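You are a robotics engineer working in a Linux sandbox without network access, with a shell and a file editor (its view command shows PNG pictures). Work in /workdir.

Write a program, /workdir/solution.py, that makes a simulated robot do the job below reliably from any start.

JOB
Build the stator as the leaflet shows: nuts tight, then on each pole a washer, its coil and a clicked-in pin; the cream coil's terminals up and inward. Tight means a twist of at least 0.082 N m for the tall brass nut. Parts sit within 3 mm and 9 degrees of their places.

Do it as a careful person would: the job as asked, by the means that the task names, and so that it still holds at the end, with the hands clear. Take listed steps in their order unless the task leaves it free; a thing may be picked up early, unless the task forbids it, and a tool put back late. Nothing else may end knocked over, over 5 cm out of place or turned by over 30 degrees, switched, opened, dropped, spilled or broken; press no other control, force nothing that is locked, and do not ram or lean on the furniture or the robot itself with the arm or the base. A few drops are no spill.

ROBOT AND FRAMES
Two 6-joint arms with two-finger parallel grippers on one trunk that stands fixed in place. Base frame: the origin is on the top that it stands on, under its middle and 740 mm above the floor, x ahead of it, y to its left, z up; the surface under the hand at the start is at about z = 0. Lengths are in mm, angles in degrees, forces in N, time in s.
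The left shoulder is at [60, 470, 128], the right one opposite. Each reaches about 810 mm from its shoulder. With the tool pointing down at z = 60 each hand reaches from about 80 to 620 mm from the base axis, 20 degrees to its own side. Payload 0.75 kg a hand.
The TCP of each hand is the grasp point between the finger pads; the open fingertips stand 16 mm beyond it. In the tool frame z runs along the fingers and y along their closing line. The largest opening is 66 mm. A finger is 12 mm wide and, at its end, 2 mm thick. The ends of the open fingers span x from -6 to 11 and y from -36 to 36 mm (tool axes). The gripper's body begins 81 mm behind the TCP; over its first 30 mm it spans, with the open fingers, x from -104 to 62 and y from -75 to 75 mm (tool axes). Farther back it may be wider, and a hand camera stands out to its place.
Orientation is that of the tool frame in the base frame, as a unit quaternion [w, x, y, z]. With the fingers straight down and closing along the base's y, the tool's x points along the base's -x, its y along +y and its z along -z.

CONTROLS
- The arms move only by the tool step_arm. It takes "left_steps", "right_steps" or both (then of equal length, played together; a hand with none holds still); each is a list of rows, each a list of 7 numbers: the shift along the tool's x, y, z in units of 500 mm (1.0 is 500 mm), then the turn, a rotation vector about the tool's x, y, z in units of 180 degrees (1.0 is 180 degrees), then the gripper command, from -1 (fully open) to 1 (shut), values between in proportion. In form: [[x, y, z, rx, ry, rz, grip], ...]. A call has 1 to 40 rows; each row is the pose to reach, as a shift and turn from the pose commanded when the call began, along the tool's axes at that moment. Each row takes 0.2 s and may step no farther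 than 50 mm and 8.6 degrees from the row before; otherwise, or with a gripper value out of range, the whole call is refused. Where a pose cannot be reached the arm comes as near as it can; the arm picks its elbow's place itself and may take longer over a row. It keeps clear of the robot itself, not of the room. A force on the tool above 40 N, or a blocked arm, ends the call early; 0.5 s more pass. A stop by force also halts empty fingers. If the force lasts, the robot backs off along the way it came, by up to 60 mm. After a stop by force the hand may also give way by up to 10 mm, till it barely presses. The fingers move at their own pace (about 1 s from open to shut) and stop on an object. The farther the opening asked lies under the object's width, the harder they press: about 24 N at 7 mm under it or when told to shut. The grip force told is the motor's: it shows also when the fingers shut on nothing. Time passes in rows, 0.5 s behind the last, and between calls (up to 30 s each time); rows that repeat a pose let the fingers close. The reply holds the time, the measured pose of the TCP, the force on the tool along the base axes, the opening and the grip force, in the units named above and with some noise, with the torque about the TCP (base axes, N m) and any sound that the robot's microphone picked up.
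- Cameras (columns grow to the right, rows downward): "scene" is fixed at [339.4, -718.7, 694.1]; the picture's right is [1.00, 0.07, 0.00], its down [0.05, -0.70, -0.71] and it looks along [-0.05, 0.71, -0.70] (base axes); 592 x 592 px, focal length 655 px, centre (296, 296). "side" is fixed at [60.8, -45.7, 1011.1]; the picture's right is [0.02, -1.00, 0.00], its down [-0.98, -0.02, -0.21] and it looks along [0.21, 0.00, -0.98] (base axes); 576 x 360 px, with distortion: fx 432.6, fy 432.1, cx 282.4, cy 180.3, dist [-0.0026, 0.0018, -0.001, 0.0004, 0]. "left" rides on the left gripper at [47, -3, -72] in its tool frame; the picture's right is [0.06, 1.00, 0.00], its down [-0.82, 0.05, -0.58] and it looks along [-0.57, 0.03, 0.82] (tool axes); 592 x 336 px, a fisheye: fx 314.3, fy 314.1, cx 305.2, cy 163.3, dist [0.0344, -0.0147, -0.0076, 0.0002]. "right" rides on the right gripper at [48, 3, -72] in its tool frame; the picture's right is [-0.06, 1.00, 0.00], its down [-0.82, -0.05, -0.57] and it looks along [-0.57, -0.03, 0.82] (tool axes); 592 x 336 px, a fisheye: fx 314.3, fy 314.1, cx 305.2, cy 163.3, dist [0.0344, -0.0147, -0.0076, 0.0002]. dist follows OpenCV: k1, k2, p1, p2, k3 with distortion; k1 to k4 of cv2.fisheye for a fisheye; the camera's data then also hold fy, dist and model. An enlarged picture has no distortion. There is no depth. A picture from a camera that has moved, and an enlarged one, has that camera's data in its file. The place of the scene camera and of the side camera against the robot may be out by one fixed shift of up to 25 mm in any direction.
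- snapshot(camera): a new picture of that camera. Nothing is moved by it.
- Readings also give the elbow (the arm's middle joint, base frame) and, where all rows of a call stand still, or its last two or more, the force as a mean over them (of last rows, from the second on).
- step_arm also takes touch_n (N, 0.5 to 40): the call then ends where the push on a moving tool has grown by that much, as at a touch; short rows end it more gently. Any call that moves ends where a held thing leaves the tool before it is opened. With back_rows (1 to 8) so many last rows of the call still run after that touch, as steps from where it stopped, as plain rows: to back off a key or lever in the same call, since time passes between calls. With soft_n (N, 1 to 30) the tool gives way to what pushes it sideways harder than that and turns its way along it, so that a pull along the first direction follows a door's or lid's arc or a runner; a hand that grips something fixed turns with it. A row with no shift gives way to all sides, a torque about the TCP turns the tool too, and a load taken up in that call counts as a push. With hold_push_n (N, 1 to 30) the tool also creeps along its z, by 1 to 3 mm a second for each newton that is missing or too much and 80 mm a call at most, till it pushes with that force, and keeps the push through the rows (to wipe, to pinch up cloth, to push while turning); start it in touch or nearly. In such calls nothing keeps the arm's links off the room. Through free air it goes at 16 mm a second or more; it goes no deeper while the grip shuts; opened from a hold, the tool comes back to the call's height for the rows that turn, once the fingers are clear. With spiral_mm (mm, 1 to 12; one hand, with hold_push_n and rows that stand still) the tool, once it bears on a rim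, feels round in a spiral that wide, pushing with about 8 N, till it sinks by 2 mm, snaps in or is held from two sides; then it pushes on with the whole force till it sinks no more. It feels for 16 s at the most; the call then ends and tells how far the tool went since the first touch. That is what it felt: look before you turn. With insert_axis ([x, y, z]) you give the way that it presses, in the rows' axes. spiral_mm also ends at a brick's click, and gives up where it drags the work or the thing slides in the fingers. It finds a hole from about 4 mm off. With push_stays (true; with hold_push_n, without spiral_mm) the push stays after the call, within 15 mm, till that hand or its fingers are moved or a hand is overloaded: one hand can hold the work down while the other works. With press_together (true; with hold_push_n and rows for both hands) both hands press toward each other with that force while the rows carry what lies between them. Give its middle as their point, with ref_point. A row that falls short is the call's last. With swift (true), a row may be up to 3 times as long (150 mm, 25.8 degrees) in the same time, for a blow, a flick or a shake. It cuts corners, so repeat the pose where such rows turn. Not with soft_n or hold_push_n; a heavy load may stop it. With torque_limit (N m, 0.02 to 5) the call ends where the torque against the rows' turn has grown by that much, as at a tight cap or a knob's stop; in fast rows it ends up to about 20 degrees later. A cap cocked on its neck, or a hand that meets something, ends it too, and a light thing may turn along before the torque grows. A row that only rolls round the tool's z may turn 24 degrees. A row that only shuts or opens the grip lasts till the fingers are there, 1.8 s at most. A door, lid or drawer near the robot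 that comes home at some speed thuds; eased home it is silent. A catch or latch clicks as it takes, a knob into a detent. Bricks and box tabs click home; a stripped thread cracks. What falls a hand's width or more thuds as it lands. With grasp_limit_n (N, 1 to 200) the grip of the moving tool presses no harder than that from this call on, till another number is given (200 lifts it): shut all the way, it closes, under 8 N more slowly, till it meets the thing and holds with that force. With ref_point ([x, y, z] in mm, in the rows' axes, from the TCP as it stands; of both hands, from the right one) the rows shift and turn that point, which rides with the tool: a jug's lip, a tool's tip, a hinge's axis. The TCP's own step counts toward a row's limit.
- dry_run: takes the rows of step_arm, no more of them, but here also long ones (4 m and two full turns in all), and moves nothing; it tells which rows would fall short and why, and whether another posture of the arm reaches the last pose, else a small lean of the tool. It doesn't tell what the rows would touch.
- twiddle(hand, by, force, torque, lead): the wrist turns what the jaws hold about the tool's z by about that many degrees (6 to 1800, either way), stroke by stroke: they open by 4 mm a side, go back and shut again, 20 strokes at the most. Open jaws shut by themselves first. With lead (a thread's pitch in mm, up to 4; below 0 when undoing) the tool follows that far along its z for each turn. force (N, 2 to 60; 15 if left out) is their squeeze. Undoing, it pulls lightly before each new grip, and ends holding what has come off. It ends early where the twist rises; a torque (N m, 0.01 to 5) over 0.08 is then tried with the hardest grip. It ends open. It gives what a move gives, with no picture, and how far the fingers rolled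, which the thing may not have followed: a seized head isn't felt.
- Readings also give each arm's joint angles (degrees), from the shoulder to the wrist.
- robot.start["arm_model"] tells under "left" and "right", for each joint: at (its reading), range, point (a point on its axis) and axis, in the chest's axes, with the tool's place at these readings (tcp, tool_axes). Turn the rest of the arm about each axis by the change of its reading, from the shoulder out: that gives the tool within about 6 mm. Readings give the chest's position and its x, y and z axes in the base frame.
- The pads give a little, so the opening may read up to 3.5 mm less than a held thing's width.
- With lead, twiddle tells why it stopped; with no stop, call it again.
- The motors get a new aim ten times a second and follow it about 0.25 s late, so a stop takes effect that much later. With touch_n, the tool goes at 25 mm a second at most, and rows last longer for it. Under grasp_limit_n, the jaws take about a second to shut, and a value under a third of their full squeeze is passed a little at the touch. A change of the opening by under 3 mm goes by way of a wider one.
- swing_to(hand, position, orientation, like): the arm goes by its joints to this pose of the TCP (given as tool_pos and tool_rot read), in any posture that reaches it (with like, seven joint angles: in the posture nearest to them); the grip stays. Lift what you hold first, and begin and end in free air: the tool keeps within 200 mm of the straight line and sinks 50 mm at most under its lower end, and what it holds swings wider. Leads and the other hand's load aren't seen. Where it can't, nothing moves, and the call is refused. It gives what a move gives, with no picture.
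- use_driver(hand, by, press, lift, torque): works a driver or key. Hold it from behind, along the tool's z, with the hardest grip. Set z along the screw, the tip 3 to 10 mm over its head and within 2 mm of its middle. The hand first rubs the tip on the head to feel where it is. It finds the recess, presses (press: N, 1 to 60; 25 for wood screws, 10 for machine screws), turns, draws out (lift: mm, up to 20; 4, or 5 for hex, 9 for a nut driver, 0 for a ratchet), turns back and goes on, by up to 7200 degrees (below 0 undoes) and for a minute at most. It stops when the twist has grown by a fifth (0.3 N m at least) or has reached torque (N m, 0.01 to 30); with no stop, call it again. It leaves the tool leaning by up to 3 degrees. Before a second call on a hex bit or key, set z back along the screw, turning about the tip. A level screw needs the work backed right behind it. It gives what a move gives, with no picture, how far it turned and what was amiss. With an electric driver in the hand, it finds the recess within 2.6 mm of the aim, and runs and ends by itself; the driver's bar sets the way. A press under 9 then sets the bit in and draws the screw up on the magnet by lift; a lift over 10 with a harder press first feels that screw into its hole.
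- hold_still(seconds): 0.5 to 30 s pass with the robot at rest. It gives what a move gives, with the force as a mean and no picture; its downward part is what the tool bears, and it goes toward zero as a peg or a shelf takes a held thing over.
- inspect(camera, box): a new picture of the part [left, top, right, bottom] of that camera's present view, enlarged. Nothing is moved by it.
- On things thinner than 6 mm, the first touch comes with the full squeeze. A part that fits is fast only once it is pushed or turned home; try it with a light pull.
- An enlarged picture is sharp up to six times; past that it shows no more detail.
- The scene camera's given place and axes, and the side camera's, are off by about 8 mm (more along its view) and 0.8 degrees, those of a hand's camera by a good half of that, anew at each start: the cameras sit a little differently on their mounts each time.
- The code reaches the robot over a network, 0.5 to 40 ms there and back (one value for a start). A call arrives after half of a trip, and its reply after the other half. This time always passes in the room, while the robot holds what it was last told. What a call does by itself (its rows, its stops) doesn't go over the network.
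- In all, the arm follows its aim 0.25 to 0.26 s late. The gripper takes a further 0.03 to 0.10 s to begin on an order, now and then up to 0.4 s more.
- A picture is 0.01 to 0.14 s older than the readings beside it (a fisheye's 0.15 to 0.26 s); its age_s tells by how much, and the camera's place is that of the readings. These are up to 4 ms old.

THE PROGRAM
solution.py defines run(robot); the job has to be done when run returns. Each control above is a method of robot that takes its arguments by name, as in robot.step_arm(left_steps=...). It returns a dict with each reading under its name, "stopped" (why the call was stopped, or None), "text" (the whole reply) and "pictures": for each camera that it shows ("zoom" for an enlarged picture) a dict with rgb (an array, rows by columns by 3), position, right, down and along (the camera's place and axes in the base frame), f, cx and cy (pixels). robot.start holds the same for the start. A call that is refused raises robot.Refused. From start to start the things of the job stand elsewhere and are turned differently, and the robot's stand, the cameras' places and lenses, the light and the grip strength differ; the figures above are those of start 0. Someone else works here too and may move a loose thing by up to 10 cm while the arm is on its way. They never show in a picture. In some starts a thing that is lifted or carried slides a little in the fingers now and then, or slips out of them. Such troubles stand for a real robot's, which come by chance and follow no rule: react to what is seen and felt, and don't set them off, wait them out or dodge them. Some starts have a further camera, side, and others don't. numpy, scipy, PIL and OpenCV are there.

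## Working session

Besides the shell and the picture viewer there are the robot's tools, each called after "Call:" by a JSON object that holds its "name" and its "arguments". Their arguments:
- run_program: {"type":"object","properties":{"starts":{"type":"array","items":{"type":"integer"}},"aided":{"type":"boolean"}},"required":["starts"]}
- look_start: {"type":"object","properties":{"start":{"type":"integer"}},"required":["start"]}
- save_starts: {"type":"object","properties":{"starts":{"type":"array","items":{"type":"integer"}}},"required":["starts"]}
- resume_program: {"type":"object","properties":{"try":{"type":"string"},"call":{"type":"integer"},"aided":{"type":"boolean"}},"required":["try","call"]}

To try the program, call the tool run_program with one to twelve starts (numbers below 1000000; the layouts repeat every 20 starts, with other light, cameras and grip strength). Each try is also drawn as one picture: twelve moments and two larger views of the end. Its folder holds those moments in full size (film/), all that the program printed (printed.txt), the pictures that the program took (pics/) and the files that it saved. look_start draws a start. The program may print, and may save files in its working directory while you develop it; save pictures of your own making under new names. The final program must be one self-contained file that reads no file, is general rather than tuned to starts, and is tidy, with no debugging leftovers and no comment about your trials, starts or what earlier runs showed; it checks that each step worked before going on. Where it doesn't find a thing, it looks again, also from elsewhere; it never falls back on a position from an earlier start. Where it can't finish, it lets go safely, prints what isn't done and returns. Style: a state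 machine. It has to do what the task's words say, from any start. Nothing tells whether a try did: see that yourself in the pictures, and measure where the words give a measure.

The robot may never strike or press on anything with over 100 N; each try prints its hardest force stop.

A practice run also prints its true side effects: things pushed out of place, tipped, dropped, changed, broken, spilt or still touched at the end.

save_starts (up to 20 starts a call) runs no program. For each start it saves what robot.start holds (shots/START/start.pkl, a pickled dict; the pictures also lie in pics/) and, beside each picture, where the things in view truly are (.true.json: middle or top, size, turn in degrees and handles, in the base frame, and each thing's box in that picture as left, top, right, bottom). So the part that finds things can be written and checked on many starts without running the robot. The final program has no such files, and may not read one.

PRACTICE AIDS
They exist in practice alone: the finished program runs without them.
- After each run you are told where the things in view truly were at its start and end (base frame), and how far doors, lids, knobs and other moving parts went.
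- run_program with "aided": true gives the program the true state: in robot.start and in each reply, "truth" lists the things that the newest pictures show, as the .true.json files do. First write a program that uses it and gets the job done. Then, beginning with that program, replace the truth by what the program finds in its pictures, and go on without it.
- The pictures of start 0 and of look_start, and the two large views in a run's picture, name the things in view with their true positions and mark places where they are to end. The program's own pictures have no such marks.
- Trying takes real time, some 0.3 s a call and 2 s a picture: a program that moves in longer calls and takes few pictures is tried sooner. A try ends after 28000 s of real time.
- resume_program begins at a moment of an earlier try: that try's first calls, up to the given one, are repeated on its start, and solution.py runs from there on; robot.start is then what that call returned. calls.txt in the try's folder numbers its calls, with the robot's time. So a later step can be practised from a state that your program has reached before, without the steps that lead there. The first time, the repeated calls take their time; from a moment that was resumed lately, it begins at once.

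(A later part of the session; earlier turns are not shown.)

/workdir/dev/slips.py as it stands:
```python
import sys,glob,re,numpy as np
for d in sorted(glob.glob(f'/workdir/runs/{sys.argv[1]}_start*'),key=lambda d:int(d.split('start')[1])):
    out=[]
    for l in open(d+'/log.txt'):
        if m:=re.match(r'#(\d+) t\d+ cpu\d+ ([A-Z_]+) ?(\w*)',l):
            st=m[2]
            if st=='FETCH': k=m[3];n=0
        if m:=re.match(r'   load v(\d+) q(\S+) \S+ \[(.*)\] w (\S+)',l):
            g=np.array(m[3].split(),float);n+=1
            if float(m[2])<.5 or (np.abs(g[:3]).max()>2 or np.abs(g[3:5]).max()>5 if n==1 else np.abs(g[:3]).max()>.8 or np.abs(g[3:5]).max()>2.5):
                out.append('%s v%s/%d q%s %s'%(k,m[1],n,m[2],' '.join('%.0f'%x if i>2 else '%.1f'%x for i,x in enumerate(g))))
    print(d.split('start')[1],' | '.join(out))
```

Call:
{"name": "run_program", "arguments": {"starts": [20,21,22,23,24,25,26,27,28,29,31,33]}}

```text
start 20: the program ran to its end; ended at 968 s after 600 calls; force stops 0; side effects: none; picture: runs/032_start20/film.png
truly, at the start (base frame, mm): five-pole core middle [424.0, 154.0, 6.0], turned -114.0 degrees; red pole washer middle [288.0, -194.0, 19.0], turned -86.0 degrees; cream source coil middle [180.0, -41.0, 18.0], turned -53.0 degrees; red pole washer middle [290.0, -226.0, 19.0], turned -86.0 degrees; copper lighting coil middle [218.0, 130.0, 15.0], turned 35.0 degrees; red pole washer middle [292.0, -258.0, 19.0], turned -86.0 degrees; green charging coil middle [245.0, 286.0, 15.0], turned 74.0 degrees; red pole washer middle [295.0, -290.0, 19.0], turned -86.0 degrees; green charging coil middle [463.0, 28.0, 15.0], turned 13.0 degrees; red pole washer middle [297.0, -322.0, 19.0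], turned -86.0 degrees; copper lighting coil middle [211.0, 29.0, 15.0], turned -79.0 degrees; black pickup middle [78.0, -301.0, 14.0], turned 126.0 degrees; tall brass nut middle [462.0, -31.0, 6.0], turned 74.0 degrees; tall brass nut middle [395.0, -393.0, 6.0], turned 136.0 degrees; yellow locking pin middle [259.0, -71.0, 11.0], turned -61.0 degrees; yellow locking pin middle [272.0, 55.0, 11.0], turned 102.0 degrees
truly, at the end (base frame, mm): five-pole core middle [344.0, -51.0, 48.0], turned -88.0 degrees; red pole washer middle [371.0, -68.0, 47.0], turned -34.0 degrees; cream source coil middle [180.0, -41.0, 18.0], turned -53.0 degrees; red pole washer middle [373.0, -32.0, 47.0], turned -142.0 degrees; copper lighting coil middle [218.0, 130.0, 15.0], turned 35.0 degrees; red pole washer middle [318.0, -51.0, 47.0], turned -177.0 degrees; green charging coil middle [245.0, 286.0, 15.0], turned 74.0 degrees; red pole washer middle [338.0, -23.0, 47.0], turned 110.0 degrees; green charging coil middle [463.0, 28.0, 15.0], turned 13.0 degrees; red pole washer middle [339.0, -78.0, 47.0], turned -106.0 degrees; copper lighting coil middle [211.0, 29.0, 15.0], turned -79.0 degrees; black pickup middle [78.0, -301.0, 14.0], turned 126.0 degrees; tall brass nut middle [355.0, -71.0, 60.0], turned -56.0 degrees; tall brass nut middle [355.0, -30.0, 60.0], turned 24.0 degrees; yellow locking pin middle [259.0, -71.0, 11.0], turned -61.0 degrees; yellow locking pin middle [272.0, 55.0, 11.0], turned 102.0 degrees

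Not done: washer, cream coil, copper coil, copper coil, green coil, green coil, pin, pin, pin, pin, pin, pickup (no grip reaches the washer on its seat).

start 21: the program ran to its end; ended at 2067 s after 1255 calls; force stops 0; side effects: none; picture: runs/032_start21/film.png
truly, at the start (base frame, mm): five-pole core middle [526.0, 252.0, 6.0], turned 86.0 degrees; red pole washer middle [170.0, -124.0, 19.0], turned -102.0 degrees; cream source coil middle [225.0, 111.0, 18.0], turned -145.0 degrees; red pole washer middle [164.0, -156.0, 19.0], turned -102.0 degrees; copper lighting coil middle [344.0, 147.0, 15.0], turned 92.0 degrees; red pole washer middle [157.0, -187.0, 19.0], turned -102.0 degrees; green charging coil middle [331.0, 189.0, 15.0], turned 86.0 degrees; red pole washer middle [151.0, -218.0, 19.0], turned -102.0 degrees; green charging coil middle [122.0, 294.0, 15.0], turned -23.0 degrees; red pole washer middle [144.0, -249.0, 19.0], turned -102.0 degrees; copper lighting coil middle [451.0, -37.0, 15.0], turned -171.0 degrees; black pickup middle [241.0, -32.0, 14.0], turned -165.0 degrees; tall brass nut middle [316.0, 75.0, 6.0], turned -86.0 degrees; tall brass nut middle [540.0, -325.0, 6.0], turned 84.0 degrees; yellow locking pin middle [446.0, -155.0, 11.0], turned 100.0 degrees; yellow locking pin middle [436.0, -106.0, 11.0], turned 110.0 degrees
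truly, at the end (base frame, mm): five-pole core middle [344.0, -50.0, 48.0], turned -90.0 degrees; red pole washer middle [339.0, -77.0, 47.0], turned -108.0 degrees; cream source coil middle [309.0, -49.0, 51.0], turned -179.0 degrees; red pole washer middle [319.0, -49.0, 47.0], turned -180.0 degrees; copper lighting coil middle [335.0, -12.0, 47.0], turned 108.0 degrees; red pole washer middle [372.0, -66.0, 47.0], turned -36.0 degrees; green charging coil middle [379.0, -26.0, 47.0], turned -144.0 degrees; red pole washer middle [338.0, -22.0, 47.0], turned 108.0 degrees; green charging coil middle [380.0, -73.0, 47.0], turned 145.0 degrees; red pole washer middle [371.0, -32.0, 47.0], turned -144.0 degrees; copper lighting coil middle [336.0, -87.0, 47.0], turned -108.0 degrees; black pickup middle [410.0, -50.0, 40.0], turned -90.0 degrees; tall brass nut middle [355.0, -30.0, 60.0], turned -18.0 degrees; tall brass nut middle [355.0, -71.0, 60.0], turned 122.0 degrees; yellow locking pin middle [393.0, -17.0, 54.0], turned -52.0 degrees; yellow locking pin middle [393.0, -82.0, 54.0], turned 166.0 degrees
search pin
The stator is built.

start 22: the program ran to its end; ended at 1913 s after 1143 calls; force stops 0; side effects: none; picture: runs/032_start22/film.png
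truly, at the start (base frame, mm): five-pole core middle [379.0, 125.0, 6.0], turned -96.0 degrees; red pole washer middle [230.0, -245.0, 19.0], turned -104.0 degrees; cream source coil middle [400.0, -99.0, 18.0], turned -7.0 degrees; red pole washer middle [222.0, -276.0, 19.0], turned -104.0 degrees; copper lighting coil middle [382.0, 273.0, 15.0], turned 167.0 degrees; red pole washer middle [215.0, -307.0, 19.0], turned -104.0 degrees; green charging coil middle [226.0, 83.0, 15.0], turned -13.0 degrees; red pole washer middle [207.0, -338.0, 19.0], turned -104.0 degrees; green charging coil middle [186.0, 18.0, 15.0], turned 91.0 degrees; red pole washer middle [199.0, -370.0, 19.0], turned -104.0 degrees; copper lighting coil middle [266.0, 150.0, 15.0], turned -91.0 degrees; black pickup middle [160.0, -174.0, 14.0], turned -72.0 degrees; tall brass nut middle [435.0, -214.0, 6.0], turned 124.0 degrees; tall brass nut middle [317.0, -414.0, 6.0], turned -93.0 degrees; yellow locking pin middle [94.0, -236.0, 11.0], turned -107.0 degrees; yellow locking pin middle [193.0, -88.0, 11.0], turned -163.0 degrees
truly, at the end (base frame, mm): five-pole core middle [294.0, -50.0, 48.0], turned -92.0 degrees; red pole washer middle [269.0, -49.0, 47.0], turned 178.0 degrees; cream source coil middle [260.0, -49.0, 51.0], turned 178.0 degrees; red pole washer middle [321.0, -67.0, 47.0], turned -38.0 degrees; copper lighting coil middle [287.0, -13.0, 47.0], turned 106.0 degrees; red pole washer middle [289.0, -78.0, 47.0], turned -110.0 degrees; green charging coil middle [329.0, -74.0, 47.0], turned 142.0 degrees; red pole washer middle [322.0, -35.0, 47.0], turned 34.0 degrees; green charging coil middle [330.0, -28.0, 47.0], turned 34.0 degrees; red pole washer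 middle [290.0, -22.0, 47.0], turned -74.0 degrees; copper lighting coil middle [285.0, -87.0, 47.0], turned -110.0 degrees; black pickup middle [360.0, -50.0, 40.0], turned 90.0 degrees; tall brass nut middle [305.0, -71.0, 60.0], turned 137.0 degrees; tall brass nut middle [305.0, -30.0, 60.0], turned 23.0 degrees; yellow locking pin middle [279.0, -102.0, 54.0], turned -50.0 degrees; yellow locking pin middle [342.0, -84.0, 54.0], turned 39.0 degrees

The stator is built.

start 23: the program ran to its end; ended at 1559 s after 939 calls; force stops 0; side effects: none; picture: runs/032_start23/film.png
truly, at the start (base frame, mm): five-pole core middle [289.0, 210.0, 6.0], turned -125.0 degrees; red pole washer middle [289.0, -191.0, 19.0], turned -98.0 degrees; cream source coil middle [218.0, -13.0, 18.0], turned -4.0 degrees; red pole washer middle [285.0, -222.0, 19.0], turned -98.0 degrees; copper lighting coil middle [242.0, 68.0, 15.0], turned 43.0 degrees; red pole washer middle [281.0, -254.0, 19.0], turned -98.0 degrees; green charging coil middle [164.0, -168.0, 15.0], turned -85.0 degrees; red pole washer middle [276.0, -286.0, 19.0], turned -98.0 degrees; green charging coil middle [340.0, 87.0, 15.0], turned -70.0 degrees; red pole washer middle [272.0, -318.0, 19.0], turned -98.0 degrees; copper lighting coil middle [81.0, 47.0, 15.0], turned -154.0 degrees; black pickup middle [594.0, -317.0, 14.0], turned -54.0 degrees; tall brass nut middle [258.0, -143.0, 6.0], turned 80.0 degrees; tall brass nut middle [403.0, 60.0, 6.0], turned -35.0 degrees; yellow locking pin middle [554.0, -217.0, 11.0], turned 79.0 degrees; yellow locking pin middle [470.0, -383.0, 11.0], turned -21.0 degrees
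truly, at the end (base frame, mm): five-pole core middle [344.0, -50.0, 48.0], turned -90.0 degrees; red pole washer middle [319.0, -50.0, 47.0], turned 0.0 degrees; cream source coil middle [310.0, -49.0, 51.0], turned -180.0 degrees; red pole washer middle [338.0, -23.0, 47.0], turned -72.0 degrees; copper lighting coil middle [336.0, -13.0, 47.0], turned 108.0 degrees; red pole washer middle [372.0, -66.0, 47.0], turned -36.0 degrees; green charging coil middle [379.0, -26.0, 47.0], turned -144.0 degrees; red pole washer middle [371.0, -33.0, 47.0], turned 36.0 degrees; green charging coil middle [380.0, -73.0, 47.0], turned -36.0 degrees; red pole washer middle [339.0, -77.0, 47.0], turned 72.0 degrees; copper lighting coil middle [337.0, -87.0, 47.0], turned 72.0 degrees; black pickup middle [410.0, -50.0, 40.0], turned 91.0 degrees; tall brass nut middle [355.0, -70.0, 60.0], turned 61.0 degrees; tall brass nut middle [355.0, -30.0, 60.0], turned 163.0 degrees; yellow locking pin middle [393.0, -17.0, 54.0], turned 173.0 degrees; yellow locking pin middle [393.0, -82.0, 54.0], turned -26.0 degrees

The stator is built.

start 24: the program ran to its end; ended at 1798 s after 1090 calls; force stops 0; side effects: none; picture: runs/032_start24/film.png
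truly, at the start (base frame, mm): five-pole core middle [421.0, 267.0, 6.0], turned 5.0 degrees; red pole washer middle [170.0, -142.0, 19.0], turned -106.0 degrees; cream source coil middle [409.0, 108.0, 18.0], turned -121.0 degrees; red pole washer middle [161.0, -173.0, 19.0], turned -106.0 degrees; copper lighting coil middle [298.0, 261.0, 15.0], turned -171.0 degrees; red pole washer middle [152.0, -204.0, 19.0], turned -106.0 degrees; green charging coil middle [245.0, 131.0, 15.0], turned -136.0 degrees; red pole washer middle [143.0, -234.0, 19.0], turned -106.0 degrees; green charging coil middle [254.0, 38.0, 15.0], turned -157.0 degrees; red pole washer middle [135.0, -265.0, 19.0], turned -106.0 degrees; copper lighting coil middle [130.0, -54.0, 15.0], turned 53.0 degrees; black pickup middle [476.0, -227.0, 14.0], turned 42.0 degrees; tall brass nut middle [462.0, -378.0, 6.0], turned -129.0 degrees; tall brass nut middle [348.0, -368.0, 6.0], turned -164.0 degrees; yellow locking pin middle [440.0, 38.0, 11.0], turned 88.0 degrees; yellow locking pin middle [345.0, 118.0, 11.0], turned -88.0 degrees
truly, at the end (base frame, mm): five-pole core middle [344.0, -50.0, 48.0], turned -89.0 degrees; red pole washer middle [338.0, -23.0, 47.0], turned -71.0 degrees; cream source coil middle [310.0, -51.0, 51.0], turned -179.0 degrees; red pole washer middle [340.0, -78.0, 47.0], turned -108.0 degrees; copper lighting coil middle [335.0, -13.0, 47.0], turned 109.0 degrees; red pole washer middle [372.0, -66.0, 47.0], turned -35.0 degrees; green charging coil middle [380.0, -72.0, 47.0], turned -35.0 degrees; red pole washer middle [319.0, -50.0, 47.0], turned -179.0 degrees; green charging coil middle [379.0, -27.0, 47.0], turned -143.0 degrees; red pole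 washer middle [371.0, -33.0, 47.0], turned -143.0 degrees; copper lighting coil middle [337.0, -87.0, 47.0], turned 72.0 degrees; black pickup middle [410.0, -50.0, 40.0], turned -90.0 degrees; tall brass nut middle [355.0, -71.0, 60.0], turned -117.0 degrees; tall brass nut middle [355.0, -30.0, 60.0], turned 86.0 degrees; yellow locking pin middle [330.0, 3.0, 54.0], turned 113.0 degrees; yellow locking pin middle [292.0, -51.0, 54.0], turned 0.0 degrees
#555 the fingers did not get round the washer; search washer
The stator is built.

start 25: the program ran to its end; ended at 2292 s after 1330 calls; force stops 0; side effects: none; picture: runs/032_start25/film.png
truly, at the start (base frame, mm): five-pole core middle [424.0, 246.0, 6.0], turned -9.0 degrees; red pole washer middle [242.0, 9.0, 19.0], turned -87.0 degrees; cream source coil middle [221.0, 183.0, 18.0], turned -100.0 degrees; red pole washer middle [243.0, -23.0, 19.0], turned -87.0 degrees; copper lighting coil middle [156.0, 201.0, 15.0], turned -44.0 degrees; red pole washer middle [245.0, -55.0, 19.0], turned -87.0 degrees; green charging coil middle [160.0, -6.0, 15.0], turned -16.0 degrees; red pole washer middle [246.0, -87.0, 19.0], turned -87.0 degrees; green charging coil middle [60.0, 270.0, 15.0], turned 41.0 degrees; red pole washer middle [248.0, -119.0, 19.0], turned -87.0 degrees; copper lighting coil middle [289.0, 175.0, 15.0], turned 132.0 degrees; black pickup middle [165.0, -81.0, 14.0], turned 124.0 degrees; tall brass nut middle [499.0, 80.0, 6.0], turned -165.0 degrees; tall brass nut middle [400.0, -290.0, 6.0], turned 42.0 degrees; yellow locking pin middle [449.0, -205.0, 11.0], turned 17.0 degrees; yellow locking pin middle [444.0, -126.0, 11.0], turned -67.0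 degrees
truly, at the end (base frame, mm): five-pole core middle [344.0, 50.0, 48.0], turned -88.0 degrees; red pole washer middle [372.0, 34.0, 47.0], turned -34.0 degrees; cream source coil middle [310.0, 49.0, 51.0], turned -179.0 degrees; red pole washer middle [319.0, 49.0, 47.0], turned 2.0 degrees; copper lighting coil middle [337.0, 13.0, 47.0], turned -106.0 degrees; red pole washer middle [338.0, 77.0, 47.0], turned -70.0 degrees; green charging coil middle [379.0, 74.0, 47.0], turned -142.0 degrees; red pole washer middle [370.0, 68.0, 47.0], turned -142.0 degrees; green charging coil middle [380.0, 27.0, 47.0], turned -35.0 degrees; red pole washer middle [340.0, 22.0, 47.0], turned -106.0 degrees; copper lighting coil middle [334.0, 87.0, 47.0], turned 110.0 degrees; black pickup middle [410.0, 50.0, 40.0], turned 90.0 degrees; tall brass nut middle [355.0, 70.0, 60.0], turned 46.0 degrees; tall brass nut middle [355.0, 29.0, 60.0], turned 125.0 degrees; yellow locking pin middle [333.0, -3.0, 55.0], turned -45.0 degrees; yellow locking pin middle [329.0, 102.0, 54.0], turned -49.0 degrees
search copper; #696 the left arm was stopped: stopped in row 14 (left hand): the held thin; search copper; search copper; search copper; search copper; search copper
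The stator is built.

start 26: the program ran to its end; ended at 1739 s after 1063 calls; force stops 0; side effects: none; picture: runs/032_start26/film.png
truly, at the start (base frame, mm): five-pole core middle [306.0, 221.0, 6.0], turned -9.0 degrees; red pole washer middle [225.0, -122.0, 19.0], turned -82.0 degrees; cream source coil middle [116.0, 161.0, 18.0], turned -147.0 degrees; red pole washer middle [230.0, -154.0, 19.0], turned -82.0 degrees; copper lighting coil middle [195.0, 53.0, 15.0], turned -153.0 degrees; red pole washer middle [234.0, -186.0, 19.0], turned -82.0 degrees; green charging coil middle [139.0, 277.0, 15.0], turned 88.0 degrees; red pole washer middle [239.0, -217.0, 19.0], turned -82.0 degrees; green charging coil middle [352.0, 338.0, 15.0], turned 24.0 degrees; red pole washer middle [243.0, -249.0, 19.0], turned -82.0 degrees; copper lighting coil middle [272.0, 338.0, 15.0], turned -143.0 degrees; black pickup middle [394.0, -343.0, 14.0], turned -97.0 degrees; tall brass nut middle [418.0, -188.0, 6.0], turned 50.0 degrees; tall brass nut middle [298.0, 128.0, 6.0], turned -73.0 degrees; yellow locking pin middle [64.0, 54.0, 11.0], turned -77.0 degrees; yellow locking pin middle [108.0, -274.0, 11.0], turned -97.0 degrees
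truly, at the end (base frame, mm): five-pole core middle [294.0, 0.0, 48.0], turned -90.0 degrees; red pole washer middle [321.0, -18.0, 47.0], turned -36.0 degrees; cream source coil middle [260.0, 0.0, 51.0], turned 180.0 degrees; red pole washer middle [289.0, -27.0, 47.0], turned -108.0 degrees; copper lighting coil middle [286.0, -37.0, 47.0], turned -108.0 degrees; red pole washer middle [269.0, -1.0, 47.0], turned 180.0 degrees; green charging coil middle [330.0, 22.0, 47.0], turned 36.0 degrees; red pole washer middle [322.0, 16.0, 47.0], turned 36.0 degrees; green charging coil middle [329.0, -23.0, 47.0], turned 144.0 degrees; red pole washer middle [289.0, 28.0, 47.0], turned 108.0 degrees; copper lighting coil middle [286.0, 38.0, 47.0], turned -72.0 degrees; black pickup middle [360.0, 0.0, 40.0], turned -90.0 degrees; tall brass nut middle [305.0, -21.0, 60.0], turned 15.0 degrees; tall brass nut middle [305.0, 20.0, 60.0], turned 143.0 degrees; yellow locking pin middle [281.0, 53.0, 54.0], turned -49.0 degrees; yellow locking pin middle [343.0, -32.0, 54.0], turned 7.0 degrees

The stator is built.

start 27: the program ran to its end; ended at 1545 s after 985 calls; force stops 0; side effects: none; picture: runs/032_start27/film.png
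truly, at the start (base frame, mm): five-pole core middle [366.0, 69.0, 6.0], turned 121.0 degrees; red pole washer middle [198.0, -235.0, 19.0], turned -76.0 degrees; cream source coil middle [394.0, -168.0, 18.0], turned -18.0 degrees; red pole washer middle [206.0, -266.0, 19.0], turned -76.0 degrees; copper lighting coil middle [97.0, -19.0, 15.0], turned -141.0 degrees; red pole washer middle [213.0, -297.0, 19.0], turned -76.0 degrees; green charging coil middle [191.0, 41.0, 15.0], turned 13.0 degrees; red pole washer middle [221.0, -328.0, 19.0], turned -76.0 degrees; green charging coil middle [372.0, -239.0, 15.0], turned -42.0 degrees; red pole washer middle [229.0, -359.0, 19.0], turned -76.0 degrees; copper lighting coil middle [207.0, -42.0, 15.0], turned 171.0 degrees; black pickup middle [389.0, -446.0, 14.0], turned 145.0 degrees; tall brass nut middle [139.0, -134.0, 6.0], turned -164.0 degrees; tall brass nut middle [434.0, -131.0, 6.0], turned 66.0 degrees; yellow locking pin middle [138.0, -4.0, 11.0], turned -4.0 degrees; yellow locking pin middle [337.0, -416.0, 11.0], turned 36.0 degrees
truly, at the end (base frame, mm): five-pole core middle [294.0, -100.0, 48.0], turned -90.0 degrees; red pole washer middle [269.0, -101.0, 47.0], turned -179.0 degrees; cream source coil middle [260.0, -100.0, 51.0], turned -179.0 degrees; red pole washer middle [321.0, -84.0, 47.0], turned -144.0 degrees; copper lighting coil middle [286.0, -137.0, 47.0], turned 72.0 degrees; red pole washer middle [289.0, -128.0, 47.0], turned 72.0 degrees; green charging coil middle [330.0, -124.0, 47.0], turned 144.0 degrees; red pole washer middle [321.0, -117.0, 47.0], turned -36.0 degrees; green charging coil middle [329.0, -77.0, 47.0], turned -144.0 degrees; red pole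 washer middle [288.0, -73.0, 47.0], turned -72.0 degrees; copper lighting coil middle [285.0, -63.0, 47.0], turned 108.0 degrees; black pickup middle [360.0, -100.0, 40.0], turned 91.0 degrees; tall brass nut middle [305.0, -121.0, 60.0], turned -37.0 degrees; tall brass nut middle [305.0, -80.0, 60.0], turned 41.0 degrees; yellow locking pin middle [242.0, -100.0, 54.0], turned -38.0 degrees; yellow locking pin middle [281.0, -47.0, 54.0], turned 77.0 degrees
search washer
The stator is built.

start 28: the program ran to its end; ended at 1994 s after 1218 calls; force stops 0; side effects: none; picture: runs/032_start28/film.png
truly, at the start (base frame, mm): five-pole core middle [215.0, 137.0, 6.0], turned 62.0 degrees; red pole washer middle [277.0, -325.0, 19.0], turned -77.0 degrees; cream source coil middle [464.0, -47.0, 18.0], turned 5.0 degrees; red pole washer middle [284.0, -357.0, 19.0], turned -77.0 degrees; copper lighting coil middle [186.0, -89.0, 15.0], turned -130.0 degrees; red pole washer middle [291.0, -388.0, 19.0], turned -77.0 degrees; green charging coil middle [486.0, -105.0, 15.0], turned 18.0 degrees; red pole washer middle [299.0, -419.0, 19.0], turned -77.0 degrees; green charging coil middle [431.0, -288.0, 15.0], turned -170.0 degrees; red pole washer middle [306.0, -450.0, 19.0], turned -77.0 degrees; copper lighting coil middle [250.0, 7.0, 15.0], turned 46.0 degrees; black pickup middle [173.0, -162.0, 14.0], turned 42.0 degrees; tall brass nut middle [415.0, -382.0, 6.0], turned -158.0 degrees; tall brass nut middle [486.0, -152.0, 6.0], turned -71.0 degrees; yellow locking pin middle [490.0, -388.0, 11.0], turned 49.0 degrees; yellow locking pin middle [250.0, -249.0, 11.0], turned -7.0 degrees
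truly, at the end (base frame, mm): five-pole core middle [344.0, -150.0, 48.0], turned -90.0 degrees; red pole washer middle [372.0, -133.0, 47.0], turned 36.0 degrees; cream source coil middle [310.0, -150.0, 51.0], turned -180.0 degrees; red pole washer middle [340.0, -178.0, 47.0], turned -108.0 degrees; copper lighting coil middle [335.0, -113.0, 47.0], turned 108.0 degrees; red pole washer middle [338.0, -123.0, 47.0], turned 108.0 degrees; green charging coil middle [379.0, -173.0, 47.0], turned 144.0 degrees; red pole washer middle [371.0, -168.0, 47.0], turned 144.0 degrees; green charging coil middle [379.0, -126.0, 47.0], turned -144.0 degrees; red pole washer middle [319.0, -151.0, 47.0], turned -180.0 degrees; copper lighting coil middle [336.0, -187.0, 47.0], turned 72.0 degrees; black pickup middle [410.0, -150.0, 40.0], turned 90.0 degrees; tall brass nut middle [355.0, -130.0, 60.0], turned 21.0 degrees; tall brass nut middle [355.0, -170.0, 60.0], turned 23.0 degrees; yellow locking pin middle [331.0, -97.0, 54.0], turned -142.0 degrees; yellow locking pin middle [393.0, -117.0, 54.0], turned 106.0 degrees
#350 the fingers did not get round the nut; search pin; search pin
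The stator is built.

start 29: the program ran to its end; ended at 1926 s after 1169 calls; force stops 0; side effects: none; picture: runs/032_start29/film.png
truly, at the start (base frame, mm): five-pole core middle [442.0, 247.0, 6.0], turned 2.0 degrees; red pole washer middle [147.0, -7.0, 19.0], turned -81.0 degrees; cream source coil middle [204.0, 84.0, 18.0], turned 3.0 degrees; red pole washer middle [152.0, -39.0, 19.0], turned -81.0 degrees; copper lighting coil middle [124.0, 69.0, 15.0], turned -42.0 degrees; red pole washer middle [157.0, -71.0, 19.0], turned -81.0 degrees; green charging coil middle [337.0, 206.0, 15.0], turned -112.0 degrees; red pole washer middle [162.0, -102.0, 19.0], turned -81.0 degrees; green charging coil middle [459.0, 132.0, 15.0], turned -167.0 degrees; red pole washer middle [167.0, -134.0, 19.0], turned -81.0 degrees; copper lighting coil middle [481.0, 6.0, 15.0], turned 104.0 degrees; black pickup middle [465.0, 55.0, 14.0], turned -127.0 degrees; tall brass nut middle [216.0, 40.0, 6.0], turned 51.0 degrees; tall brass nut middle [535.0, -211.0, 6.0], turned -29.0 degrees; yellow locking pin middle [429.0, -232.0, 11.0], turned 168.0 degrees; yellow locking pin middle [272.0, -103.0, 11.0], turned -29.0 degrees
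truly, at the end (base frame, mm): five-pole core middle [345.0, 50.0, 48.0], turned -90.0 degrees; red pole washer middle [339.0, 77.0, 47.0], turned -72.0 degrees; cream source coil middle [310.0, 49.0, 51.0], turned 180.0 degrees; red pole washer middle [371.0, 32.0, 47.0], turned 144.0 degrees; copper lighting coil middle [335.0, 13.0, 47.0], turned -108.0 degrees; red pole washer middle [319.0, 49.0, 47.0], turned 0.0 degrees; green charging coil middle [379.0, 26.0, 47.0], turned -36.0 degrees; red pole washer middle [371.0, 67.0, 47.0], turned -144.0 degrees; green charging coil middle [380.0, 73.0, 47.0], turned 36.0 degrees; red pole washer middle [338.0, 23.0, 47.0], turned -108.0 degrees; copper lighting coil middle [336.0, 87.0, 47.0], turned 108.0 degrees; black pickup middle [410.0, 50.0, 40.0], turned 89.0 degrees; tall brass nut middle [355.0, 70.0, 60.0], turned -11.0 degrees; tall brass nut middle [355.0, 29.0, 60.0], turned 16.0 degrees; yellow locking pin middle [331.0, -3.0, 54.0], turned 157.0 degrees; yellow locking pin middle [393.0, 82.0, 54.0], turned -96.0 degrees
search pin
The stator is built.

start 31: the program ran to its end; ended at 1716 s after 1070 calls; force stops 0; side effects: none; picture: runs/032_start31/film.png
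truly, at the start (base frame, mm): five-pole core middle [292.0, 253.0, 6.0], turned -67.0 degrees; red pole washer middle [175.0, -220.0, 19.0], turned -74.0 degrees; cream source coil middle [202.0, -77.0, 18.0], turned 53.0 degrees; red pole washer middle [184.0, -251.0, 19.0], turned -74.0 degrees; copper lighting coil middle [294.0, 124.0, 15.0], turned 91.0 degrees; red pole washer middle [193.0, -282.0, 19.0], turned -74.0 degrees; green charging coil middle [168.0, -146.0, 15.0], turned -97.0 degrees; red pole washer middle [201.0, -312.0, 19.0], turned -74.0 degrees; green charging coil middle [146.0, 0.0, 15.0], turned -39.0 degrees; red pole washer middle [210.0, -343.0, 19.0], turned -74.0 degrees; copper lighting coil middle [221.0, 96.0, 15.0], turned 4.0 degrees; black pickup middle [407.0, -51.0, 14.0], turned -18.0 degrees; tall brass nut middle [93.0, -63.0, 6.0], turned -50.0 degrees; tall brass nut middle [101.0, -276.0, 6.0], turned 38.0 degrees; yellow locking pin middle [541.0, -371.0, 11.0], turned -96.0 degrees; yellow locking pin middle [401.0, -356.0, 11.0], turned -67.0 degrees
truly, at the end (base frame, mm): five-pole core middle [295.0, -50.0, 48.0], turned -91.0 degrees; red pole washer middle [289.0, -23.0, 47.0], turned 107.0 degrees; cream source coil middle [260.0, -49.0, 51.0], turned 179.0 degrees; red pole washer middle [289.0, -77.0, 47.0], turned -109.0 degrees; copper lighting coil middle [288.0, -12.0, 47.0], turned -73.0 degrees; red pole washer middle [322.0, -67.0, 47.0], turned -37.0 degrees; green charging coil middle [329.0, -74.0, 47.0], turned -37.0 degrees; red pole washer middle [269.0, -49.0, 47.0], turned -1.0 degrees; green charging coil middle [331.0, -28.0, 47.0], turned -145.0 degrees; red pole washer middle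 [322.0, -34.0, 47.0], turned 35.0 degrees; copper lighting coil middle [285.0, -87.0, 47.0], turned 71.0 degrees; black pickup middle [360.0, -50.0, 40.0], turned 91.0 degrees; tall brass nut middle [305.0, -30.0, 60.0], turned 99.0 degrees; tall brass nut middle [305.0, -71.0, 60.0], turned -114.0 degrees; yellow locking pin middle [243.0, -49.0, 54.0], turned 115.0 degrees; yellow locking pin middle [281.0, -103.0, 54.0], turned -152.0 degrees
#730 the left arm was stopped: stopped in row 10 (left hand): the held thin; search copper; #781 the fingers did not get round the copper coil
The stator is built.

start 33: the program ran to its end; ended at 1746 s after 1030 calls; force stops 0; side effects: none; picture: runs/032_start33/film.png
truly, at the start (base frame, mm): five-pole core middle [348.0, 294.0, 6.0], turned 52.0 degrees; red pole washer middle [246.0, -187.0, 19.0], turned -101.0 degrees; cream source coil middle [134.0, 174.0, 18.0], turned -138.0 degrees; red pole washer middle [240.0, -218.0, 19.0], turned -101.0 degrees; copper lighting coil middle [188.0, 0.0, 15.0], turned -72.0 degrees; red pole washer middle [234.0, -250.0, 19.0], turned -101.0 degrees; green charging coil middle [374.0, 157.0, 15.0], turned -133.0 degrees; red pole washer middle [228.0, -281.0, 19.0], turned -101.0 degrees; green charging coil middle [421.0, 72.0, 15.0], turned 127.0 degrees; red pole washer middle [221.0, -313.0, 19.0], turned -101.0 degrees; copper lighting coil middle [268.0, 167.0, 15.0], turned -2.0 degrees; black pickup middle [116.0, -134.0, 14.0], turned 178.0 degrees; tall brass nut middle [435.0, -276.0, 6.0], turned -12.0 degrees; tall brass nut middle [450.0, -350.0, 6.0], turned 124.0 degrees; yellow locking pin middle [322.0, 137.0, 11.0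], turned 4.0 degrees; yellow locking pin middle [446.0, -1.0, 11.0], turned -8.0 degrees
truly, at the end (base frame, mm): five-pole core middle [295.0, 0.0, 48.0], turned -90.0 degrees; red pole washer middle [269.0, 0.0, 47.0], turned -180.0 degrees; cream source coil middle [260.0, 0.0, 51.0], turned -180.0 degrees; red pole washer middle [289.0, 27.0, 47.0], turned -72.0 degrees; copper lighting coil middle [286.0, -37.0, 47.0], turned 72.0 degrees; red pole washer middle [322.0, -17.0, 47.0], turned -36.0 degrees; green charging coil middle [330.0, -23.0, 47.0], turned -36.0 degrees; red pole washer middle [321.0, 17.0, 47.0], turned -144.0 degrees; green charging coil middle [330.0, 23.0, 47.0], turned 36.0 degrees; red pole washer middle [290.0, -28.0, 47.0], turned -108.0 degrees; copper lighting coil middle [286.0, 37.0, 47.0], turned 108.0 degrees; black pickup middle [360.0, 0.0, 40.0], turned 90.0 degrees; tall brass nut middle [305.0, -21.0, 60.0], turned -122.0 degrees; tall brass nut middle [305.0, 20.0, 60.0], turned -92.0 degrees; yellow locking pin middle [343.0, 33.0, 54.0], turned 134.0 degrees; yellow locking pin middle [243.0, 0.0, 54.0], turned 45.0 degrees

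The stator is built.
```

```bash
cd /workdir; python3 dev/sum.py 032; python3 dev/slips.py 032 | cut -c1-220 | tail -30
```

```text
20  cor#52Ls+Rfmf nut#116R+R+R nut#261R+R+R was#403R+R was#443R+R was#478R+R was#515R+R was#559R+R END #600 t968 rss288 no grip reaches the washer on its seat cpu108
21 [S#54] cor#115Ls+Rfm nut#178R+R+R+R+R nut#384Lf+R+R+R+R+R was#623R+R was#659R+R was#695R+R was#729R was#741R+R was#791R+R cre#836L cop#864L cop#896R gre#928Ls+R gre#979Ls+R pin#1030R+R pin#1075Rf pin#1096L!!fm pin#1165R pin#1199Rs+R pic#1229R END #1255 t2067 rss297  cpu214
22  cor#55Lfm+Rf nut#112R+R+R nut#264R+R+R was#416R+R was#456R+R was#497R+R was#536R+R was#582R+L cre#621R+R cop#650Lm! cop#698Rm! gre#748L?l?l?l?bm?l?bm?l?b!m?l?bm?l?bm?l?bm?lm?l+L gre#870R?bm?bm?bm?bm?bm?b+R pin#948R pin#977R pin#1002R pin#1032L?e+L pin#1084Rs+R pic#1113R END #1143 t1913 rss289  cpu222
23  cor#53Ls+Rf nut#101R+R+R nut#258L+R+R was#376R was#384R+R was#427R+R was#465R+R was#503R+R was#547R+R+R cre#600R cop#628L cop#655R gre#684R gre#717R pin#745R pin#773R pin#799R!f pin#832L pin#862R?b+R pic#911R END #939 t1559 rss299  cpu152
24  cor#53Ls+R nut#111R+R!+R nut#277R!+R+R was#431R+R was#476Rm+R?o?o+R![T]+R?o?o?o?o was#566R!+R was#622Rm+R[S#686] was#688R+R cre#743L cop#777L cop#808R gre#836R gre#864R pin#888Rf pin#916L! pin#955Lf pin#982R!f pin#1018Rs+R!f?b pic#1061Rf END #1090 t1798 rss288  cpu189
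25 [S#55] cor#58Lf nut#88Rf+L+L nut#241L+L+L was#392R+L was#442L+L was#488L+L was#529L+L+L was#583L+L+L cre#632L cop#661L cop#685L[ thud', 'sto][T][S#696]+R?e[S#725][S#804]+L?e[S#822]+R?e[S#856]+Ls+R gre#978L gre#1012L?b pin#1044Rf pin#1073Rf pin#1109R+L?b?b pin#1163Rs+R+L+L+L pin#1249Rs+L! pic#1295L END #1330 t2292 rss283  cpu291
26  cor#56Lfmf nut#104L+L+L+L nut#309Rf+R+R was#459R was#468R+R was#503R+R was#541R+R+R was#587Rm+L was#642R+Rm+L cre#705L cop#736L cop#762R gre#792L gre#817L+R pin#866R pin#897R pin#928R pin#954L pin#982Lf pic#1007R?bfm! END #1063 t1739 rss285  cpu163
27 [S#59] cor#62Ls+R nut#118R+R+R nut#281R+R+R was#427R+R was#464R+R was#503R+R was#542R+R was#581R+R+R+R cre#651R cop#678R cop#706R gre#735R gre#764R pin#791R pin#819R pin#854R pin#883R pin#913R+R pic#956R END #985 t1545 rss298  cpu151
28  cor#55Ls+R! nut#109R+R+R+R+R nut#334R![T]+R+R+R was#502R+R was#545R+R was#594R+R was#632R+R+R was#693Rm+R+R cre#759R+R cop#794R cop#819R gre#844Rmmmmmmmmm gre#946R pin#970R pin#981R pin#992R?e[S#995]+R pin#1028Rf pin#1056R pin#1087R?e[S#1089] pin#1091R pin#1124Rs+Lf+R pic#1187R END #1218 t1994 rss290  cpu210
29  cor#53L nut#85L+L+L nut#245R!f+L+L+L+L+L was#530R+L was#581L+L was#619L+L was#656L+L was#693Lmm+L+L cre#767L+L cop#797R cop#827L gre#863L gre#897L pin#921R pin#947R pin#971Lf pin#996R!+L pin#1060Rs+R+R?e[S#1078]+Rs+L pic#1134Lf END #1169 t1926 rss274  cpu193
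31  cor#53Lfmfm+R nut#138R+R+R nut#285R+R+R+R was#484R+R was#525R+R was#563R+R was#603R+R was#646R+L cre#690R cop#717L[T][S#732]+L cop#762R![T]+Rm gre#826R gre#856L pin#885R pin#911Rf pin#938R pin#964R pin#992R pic#1031R! END #1070 t1716 rss284  cpu147
33  cor#57L nut#83R+R+R nut#226R+L+L was#388R+R was#427Rm+L was#483R+R was#534R!m+L was#604R+L cre#645L cop#673L cop#701R gre#737L gre#766L+R+R pin#811Lf pin#836R+R pin#887L pin#913L pin#940R pic#971Rfm!f END #1030 t1746 rss289  cpu200
20 
21 core v161/4 q0.88 -2.3 -0.2 1.2 -1 13 0 | washer v706/2 q0.98 -0.5 -0.0 0.8 0 0 0 | green v966/2 q0.83 0.8 0.2 -1.4 -0 -1 -0 | pin v1142/3 q0.94 2.9 0.5 3.4 3 -15 0
22 core v77/4 q0.90 -2.9 0.8 1.6 3 18 -1 | nut v131/2 q0.83 -0.1 -0.1 -1.2 -0 -0 -0 | copper v724/3 q0.72 -0.8 -0.1 0.4 -0 3 -0 | green v758/1 q0.53 17.5 -0.5 -3.0 -0 -47 1 | green v760/2 q0.49 0.0 0.0 0.0 0 0 0 | green 
23 
24 
25 nut v252/1 q0.95 -1.1 0.2 -2.2 0 -0 -0
26 core v89/4 q0.89 -2.0 0.5 1.0 2 10 -1 | washer v562/2 q0.97 -0.6 0.0 0.9 0 0 0 | washer v665/2 q0.68 -2.1 0.4 6.0 -0 44 0
27 washer v478/2 q0.98 -0.8 -0.1 1.1 -0 1 -0 | green v750/2 q0.75 0.7 0.2 -1.2 0 -1 0
28 washer v564/2 q0.85 -0.5 -0.1 0.9 -0 0 -0 | washer v706/2 q0.67 0.3 -0.2 3.5 0 42 -0 | green v856/2 q0.75 0.7 0.2 -1.2 0 -1 0 | pin v1103/1 q0.86 3.8 -0.6 -0.8 -2 -2 -4
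29 washer v705/2 q0.71 -0.3 -0.9 -2.4 0 41 -0 | washer v709/3 q0.93 -0.9 0.8 1.8 -0 -41 -0 | washer v714/5 q0.71 0.7 -0.2 2.5 0 40 -0 | washer v718/6 q0.65 1.4 -0.6 -3.0 0 1 -0 | pin v1093/1 q1.00 -0.7 0.4 -2.2 -0 3 0
31 core v99/6 q0.92 -2.5 0.9 2.1 3 18 -1 | cream v704/2 q0.73 0.7 0.0 -0.3 0 -3 0
33 
```

```bash
cd /workdir; tail -42 runs/032_start20/log.txt | cut -c1-190
```

```text
   onseat v542 q0.96 n135/1 True [ 9.1   0.3   9.1   0.77 -1.09 -0.05  0.29 -0.09] 
#542 t876 cpu104 PLAN 
#542 t876 cpu104 FETCH washer right (335,-15) seat108 lean8 try2 miss0
   base q0.83 n560/1 [ 0.54  1.22 -0.67 -0.08 -0.08  1.66]
   onseat v545 q0.92 n137/1 True [ 8.92  0.16  8.92  0.77 -0.82 -0.18 -0.14 -0.09] 
   settle True 2 [-0.26  0.55  0.21 -0.02 -0.31 -0.  ]
#551 t893 cpu105 PUSH 
   slide_on 8.8 -> -0.1 [-0.06  0.51 -0.96 -0.04 -0.08  0.21] F [3.  9.5 2.4]
#554 t898 cpu105 RELEASE 
#558 t903 cpu105 CHECK 
   base q0.85 n643/1 [ 0.57  1.05 -0.41 -0.1  -0.1   1.63]
   onseat v559 q0.90 n135/1 True [ 0.22  0.26  0.22  0.32 -0.92  0.01 -0.22  0.13] done
#559 t903 cpu105 PLAN 
#559 t903 cpu106 FETCH washer right (289,-226) seat36 lean7 try1 miss0
   examine v562 q0.94 n136/1 [ 0.07  0.3  -0.02 -0.29 -0.69  1.56] z 18.4
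   settle True 3 [-0.74  0.74 -0.34 -0.3  -0.26 -0.09]
#570 t923 cpu106 CARRY washer right (289,-226) seat36 lean7 try1 miss0
   load v572 q0.98 n168/1 [ 0.04 -0.25 -0.05 -0.08 -0.73  0.15] w 33.8
#572 t927 cpu107 ENTER 
   load v574 q0.80 n166/1 [-0.04 -0.01  0.14 -0.    0.25 -0.  ] w 33.8
   base q0.95 n110/1 [-0.53  1.31 -0.58 -0.03  0.05  1.51]
   settle True 2 [-0.84 -0.23  0.03  0.23 -0.13 -0.08]
   slide_on 30.8 -> 23.6 [23.57 -0.03 -0.68  0.03 -0.06  0.05] F [2.4 3.5 1. ]
#578 t936 cpu107 PUSH 
   slide_on 23.6 -> 9.3 [ 9.27 -1.11 -0.67 -0.08 -0.26  0.24] F [3.5 5.7 0.1]
#580 t939 cpu107 RELEASE 
#584 t944 cpu107 CHECK 
   base q0.94 n164/1 [-1.03  1.29 -0.27 -0.15  0.05  1.6 ]
   onseat v585 q0.89 n127/1 True [ 9.47  0.15  9.47 -1.   -1.02  0.04  0.02  0.15] 
#585 t944 cpu108 PLAN 
#585 t944 cpu108 FETCH washer right (378,-28) seat36 lean0 try2 miss0
   base q0.96 n168/1 [-0.72  0.99 -0.37 -0.1   0.05  1.6 ]
   onseat v587 q0.88 n140/1 True [ 9.44  0.1   9.44 -1.02 -1.08 -0.05 -0.01  0.1 ] 
   settle True 0 [-0.23  0.    0.76 -0.15 -0.11 -0.06]
#591 t953 cpu108 PUSH 
   slide_on 10.0 -> 3.0 [ 2.98 -1.01 -0.88  0.04 -0.99  0.11] F [ 6.7  6.4 -7.4]
#594 t957 cpu108 RELEASE 
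#598 t963 cpu108 CHECK 
   base q0.92 n187/1 [-1.01  1.18 -0.45 -0.14  0.12  1.58]
   onseat v599 q0.95 n87/1 True [ 2.51  0.4   2.51 -0.97 -0.96  0.32 -0.09  0.39] 
#599 t963 cpu109 PLAN 
END #600 t968 rss288 no grip reaches the washer on its seat
```

```bash
cd /workdir; for s in 20 22 31 26; do echo == $s; awk '/FETCH core/{p=1} /FETCH nut/{exit} p' runs/032_start$s/log.txt | grep -v "PLAN\|RELEASE\|CHECK\|examine" | sed 's/  */ /g' | cut -c1-150 | awk '/CARRY/{p=1} p'; done
```

```text
== 20
#83 t198 cpu73 CARRY core right (129,93) seat0 lean30 try2 miss0
 load v85 q0.91 n700/1 [-0.05 -0.02 -0.01 0. -0.02 0. ] w 63.2
#85 t203 cpu74 ENTER 
 load v87 q0.88 n700/1 [-0.01 0.01 -0. 0.03 0.01 0.01] w 63.2
 base q0.80 n164/1 [-1.36 0.39 -0.09 -0.11 0.08 0.16]
 settle True 3 [ 0.22 -0.12 0.15 0.55 -0.23 0.01]
 #92 ['the right tool went since the first touch: [5.0, -7.8, 0.0]']
 feel 21.3 -> 20.7 [ 8.7 -2.18 20.71 0.07 -0.82 0.65] F [4.1 5.7 1.2]
#94 t224 cpu74 CARRY core right (129,93) seat0 lean30 try2 miss1
 load v97 q0.91 n700/1 [-0.03 0.02 -0.01 -0.03 0.15 0.01] w 63.2
#97 t226 cpu75 ENTER 
 load v99 q0.89 n700/1 [-0.01 0. 0.01 0.03 0. 0. ] w 63.2
 base q0.84 n128/1 [-1.09 0.43 -0.07 -0.15 0.03 0.29]
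 settle True 8 [ 0.39 0.17 0.21 0.48 -0.2 0.2 ]
 #109 stopped in row 3 (right hand): it sank and bears again, or is held from two sides; the commanded pose is now the measured one ['the right tool w
 feel 19.9 -> 0.9 [ 0.34 0.05 0.94 0.94 -1.26 -0.83] F [ 0.2 -0.2 -3.9]
 slide_on 0.9 -> 0.9 [ 0.34 0.05 0.94 0.94 -1.26 -0.83] F [ 0.2 -0.2 -3.9]
#109 t247 cpu75 PUSH 
 slide_on 0.9 -> -0.4 [ 0.18 0.19 -0.39 -0.03 0.05 -0.14] F [-1.6 -1.4 4.3]
 base q0.85 n265/1 [-1.04 0.45 -0.02 0.04 -0.07 -0.47]
 onseat v116 q0.90 n700/1 True [-0.3 0.04 -0.08 -0.55 -0.3 -0.04 -0.01 2.28] done
== 22
#65 t164 cpu68 CARRY core left (387,134) seat0 lean22 try1 miss0
 load v67 q0.89 n700/1 [-0.08 -0.02 -0.03 0.03 0.07 0.02] w 61.2
#67 t169 cpu69 ENTER 
 load v69 q0.90 n700/1 [-0.02 -0. -0.01 -0.01 0.03 -0.01] w 61.2
 base q0.83 n163/1 [-0.26 0.34 0.38 0.04 -0.36 0.03]
 settle True 1 [ 0.07 -0.12 -1.12 -0.39 -0.65 -0.14]
 #72 ['the left tool went since the first touch: [5.9, 3.6, -2.5]']
 feel 20.3 -> 18.4 [ 8.07 -0.8 18.43 -0.69 -0.58 0.95] F [-5.3 9.2 2.4]
#74 t193 cpu69 CARRY core left (387,134) seat0 lean22 try1 miss1
 load v77 q0.90 n700/1 [-2.9 0.8 1.57 3.49 17.73 -1. ] w 59.7
#77 t196 cpu70 SET_DOWN 
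 load v79 q0.89 n700/1 [ 0.08 0.05 -0.01 0.26 -0.35 0.12] w 59.7
 settle True 0 [ 0.23 0.47 -0.87 -0.3 -0.18 0.24]
#84 t208 cpu70 FETCH core right (130,98) seat0 lean23 try2 miss0
 settle True 0 [-0.59 -0.52 -1.7 -0.32 0.16 0.06]
 settle True 2 [-0.29 0.56 0.08 -0.18 0.06 0.21]
 load v98 q0.93 n700/1 [ 0.08 -0.11 -0.56 -0.02 0.51 -0.71] w 61.5
#98 t233 cpu72 CARRY core right (127,94) seat0 lean22 try2 miss0
 load v100 q0.93 n700/1 [-0.06 0.01 -0.03 0.04 -0.01 0.01] w 61.4
#100 t238 cpu72 ENTER 
 load v102 q0.92 n700/1 [-0.01 0. 0. 0. 0.01 0. ] w 61.4
 base q0.82 n134/1 [-0.68 0.3 -0.05 0.3 -0.05 -0.08]
 settle True 1 [ 0.25 -0.27 -0.16 0.5 -0.34 -0.51]
 #105 stopped in row 3 (right hand): it sank and bears again, or is held from two sides; the commanded pose is now the measured one ['the right tool w
 feel 20.0 -> 0.3 [ 0.56 -0.64 0.25 -1.91 1.22 0.87] F [ 1.8 -1.3 5.3]
 slide_on 0.3 -> 0.3 [ 0.56 -0.64 0.25 -1.91 1.22 0.87] F [ 1.8 -1.3 5.3]
#105 t249 cpu73 PUSH 
 slide_on 0.3 -> 0.8 [ 0.75 -0.66 0.77 0.34 -0.23 0.13] F [ 1.9 -0.1 2.7]
 base q0.88 n305/1 [-0.34 0.25 -0.19 0.13 -0.1 -0.17]
 onseat v112 q0.87 n700/1 True [-0.14 0.3 0.06 -0.44 -0.14 -0.3 -0.05 -1.92] done
== 31
#63 t156 cpu65 CARRY core left (292,253) seat0 lean30 try1 miss0
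 load v65 q0.94 n700/1 [-0.05 -0.04 -0.01 -0. -0.07 -0.01] w 63.4
#65 t162 cpu66 ENTER 
 load v67 q0.93 n700/1 [-0. 0.01 -0. -0.01 -0.01 0. ] w 63.4
 base q0.86 n113/1 [-0.98 -0.16 -0.01 0.11 0.07 -0.07]
 settle True 10 [-0.36 -0.05 -0.76 -0.47 -0.45 -0.16]
 #79 stopped in row 3 (left hand): it sank and bears again, or is held from two sides; the commanded pose is now the measured one ['the left tool went
 feel 20.7 -> 14.8 [ -1.77 -13.57 14.8 -0.42 -0.53 -0.47] F [-0.2 -1.2 2. ]
#81 t195 cpu66 CARRY core left (292,253) seat0 lean30 try1 miss1
 load v84 q0.93 n700/1 [-0.05 0.02 -0. 0. 0.21 -0.02] w 63.2
#84 t198 cpu67 ENTER 
 load v86 q0.94 n700/1 [-0.01 0. -0.01 -0.01 -0. 0. ] w 63.2
 base q0.81 n94/1 [-1.04 0.02 -0.04 0.12 -0.01 -0.16]
 settle True 6 [ 0.49 -0.04 -1. -0.59 -0.17 -0.21]
 #94 ['the left tool went since the first touch: [-5.7, 8.4, -7.4]']
 feel 20.4 -> 12.9 [-4.93 7.05 12.93 0.91 -0.53 0.28] F [-1.4 -6.6 0.2]
#96 t228 cpu67 CARRY core left (292,253) seat0 lean30 try1 miss2
 load v99 q0.92 n700/1 [-2.55 0.95 2.06 3.49 18.18 -1.23] w 60.9
#99 t231 cpu68 SET_DOWN 
 load v101 q0.90 n700/1 [-0.01 -0.02 0.01 0.04 0.02 0.01] w 60.9
 settle True 0 [-0.63 -1.16 0.84 -0.61 0.16 0.14]
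#106 t243 cpu68 FETCH core right (130,109) seat0 lean30 try2 miss0
 settle True 1 [ 0.99 0.09 0.28 0.14 -0.41 -0.36]
 settle True 3 [ 0.27 0.34 0.05 0.4 -0.06 0.03]
 load v121 q0.95 n700/1 [-0.81 -0.03 0.01 -0.32 -0.07 0.33] w 63.2
#121 t270 cpu70 CARRY core right (130,109) seat0 lean30 try2 miss0
 load v123 q0.92 n700/1 [-0.09 0.04 0.01 0.04 -0.04 0.01] w 63.0
#123 t275 cpu70 ENTER 
 load v125 q0.93 n700/1 [ 0.01 -0. -0.01 0. -0. -0.01] w 63.0
 base q0.85 n114/1 [ 0.36 0.58 0.55 -0.01 -0.03 -0.02]
 settle True 4 [-0.43 -0.38 -0.77 0.47 -0.63 -0.4 ]
 slide_on 16.5 -> 16.5 [ 0.75 -0.16 16.48 -1.45 1.52 -0.35] F [-1.8 -1.6 -4.5]
#130 t285 cpu70 PUSH 
 slide_on 16.5 -> -0.1 [ 0.15 0.08 -0.07 0.16 -0.26 0.2 ] F [-3. -3.2 -4.2]
 base q0.83 n276/1 [ 0.31 0.53 0.58 0.07 0.03 -0.11]
 onseat v138 q0.88 n653/1 True [-0.19 0.24 0.52 -0.13 -0.19 -0.24 -0.07 -0.62] done
== 26
#67 t171 cpu76 CARRY core left (299,223) seat0 lean15 try1 miss0
 load v69 q0.90 n700/1 [-0.05 -0.04 -0.01 0.05 -0.1 0.02] w 61.0
#69 t178 cpu77 ENTER 
 load v71 q0.90 n700/1 [-0.02 0.01 0.01 0. 0.03 -0. ] w 61.0
 base q0.84 n112/1 [-0.16 0.23 0.1 -0.36 -0.4 -0.14]
 settle True 11 [-0.27 -0.38 -1.11 -0.7 -0.75 -0.27]
 #84 ['the left tool went since the first touch: [8.0, 1.7, -0.8]']
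 feel 20.2 -> 19.6 [ 7.84 -0.77 19.63 0.09 0.13 -4.9 ] F [-3.1 5.2 2.2]
#86 t214 cpu77 CARRY core left (299,223) seat0 lean15 try1 miss1
 load v89 q0.89 n700/1 [-1.97 0.45 1.02 1.65 9.78 -0.6 ] w 60.2
#89 t216 cpu78 ENTER 
 load v91 q0.87 n700/1 [-0.02 0.01 0.01 0.03 0.03 0.01] w 60.2
 base q0.77 n168/1 [-0.35 0.7 0.11 -0.41 -0.26 0.01]
 settle True 4 [ 0.41 0.02 -0.29 0. -0.14 -0.06]
 #97 stopped in row 3 (left hand): it sank and bears again, or is held from two sides; the commanded pose is now the measured one ['the left tool went
 feel 22.3 -> 4.0 [-0.42 -0.33 4.05 0.36 -0.08 0.68] F [-0.4 -1. 9.2]
 slide_on 4.0 -> 4.0 [-0.42 -0.33 4.05 0.36 -0.08 0.68] F [-0.4 -1. 9.2]
#97 t233 cpu78 PUSH 
 slide_on 4.0 -> 2.6 [-0.12 -0.56 2.64 -0.62 0.23 0.53] F [ 0. -2.1 9.5]
 base q0.90 n415/1 [-0.06 0.27 0.24 -0.19 -0.14 -0.03]
 onseat v104 q0.87 n700/1 True [-0.13 0.13 -0.21 0.41 -0.13 0.06 0.11 0.16] done
```

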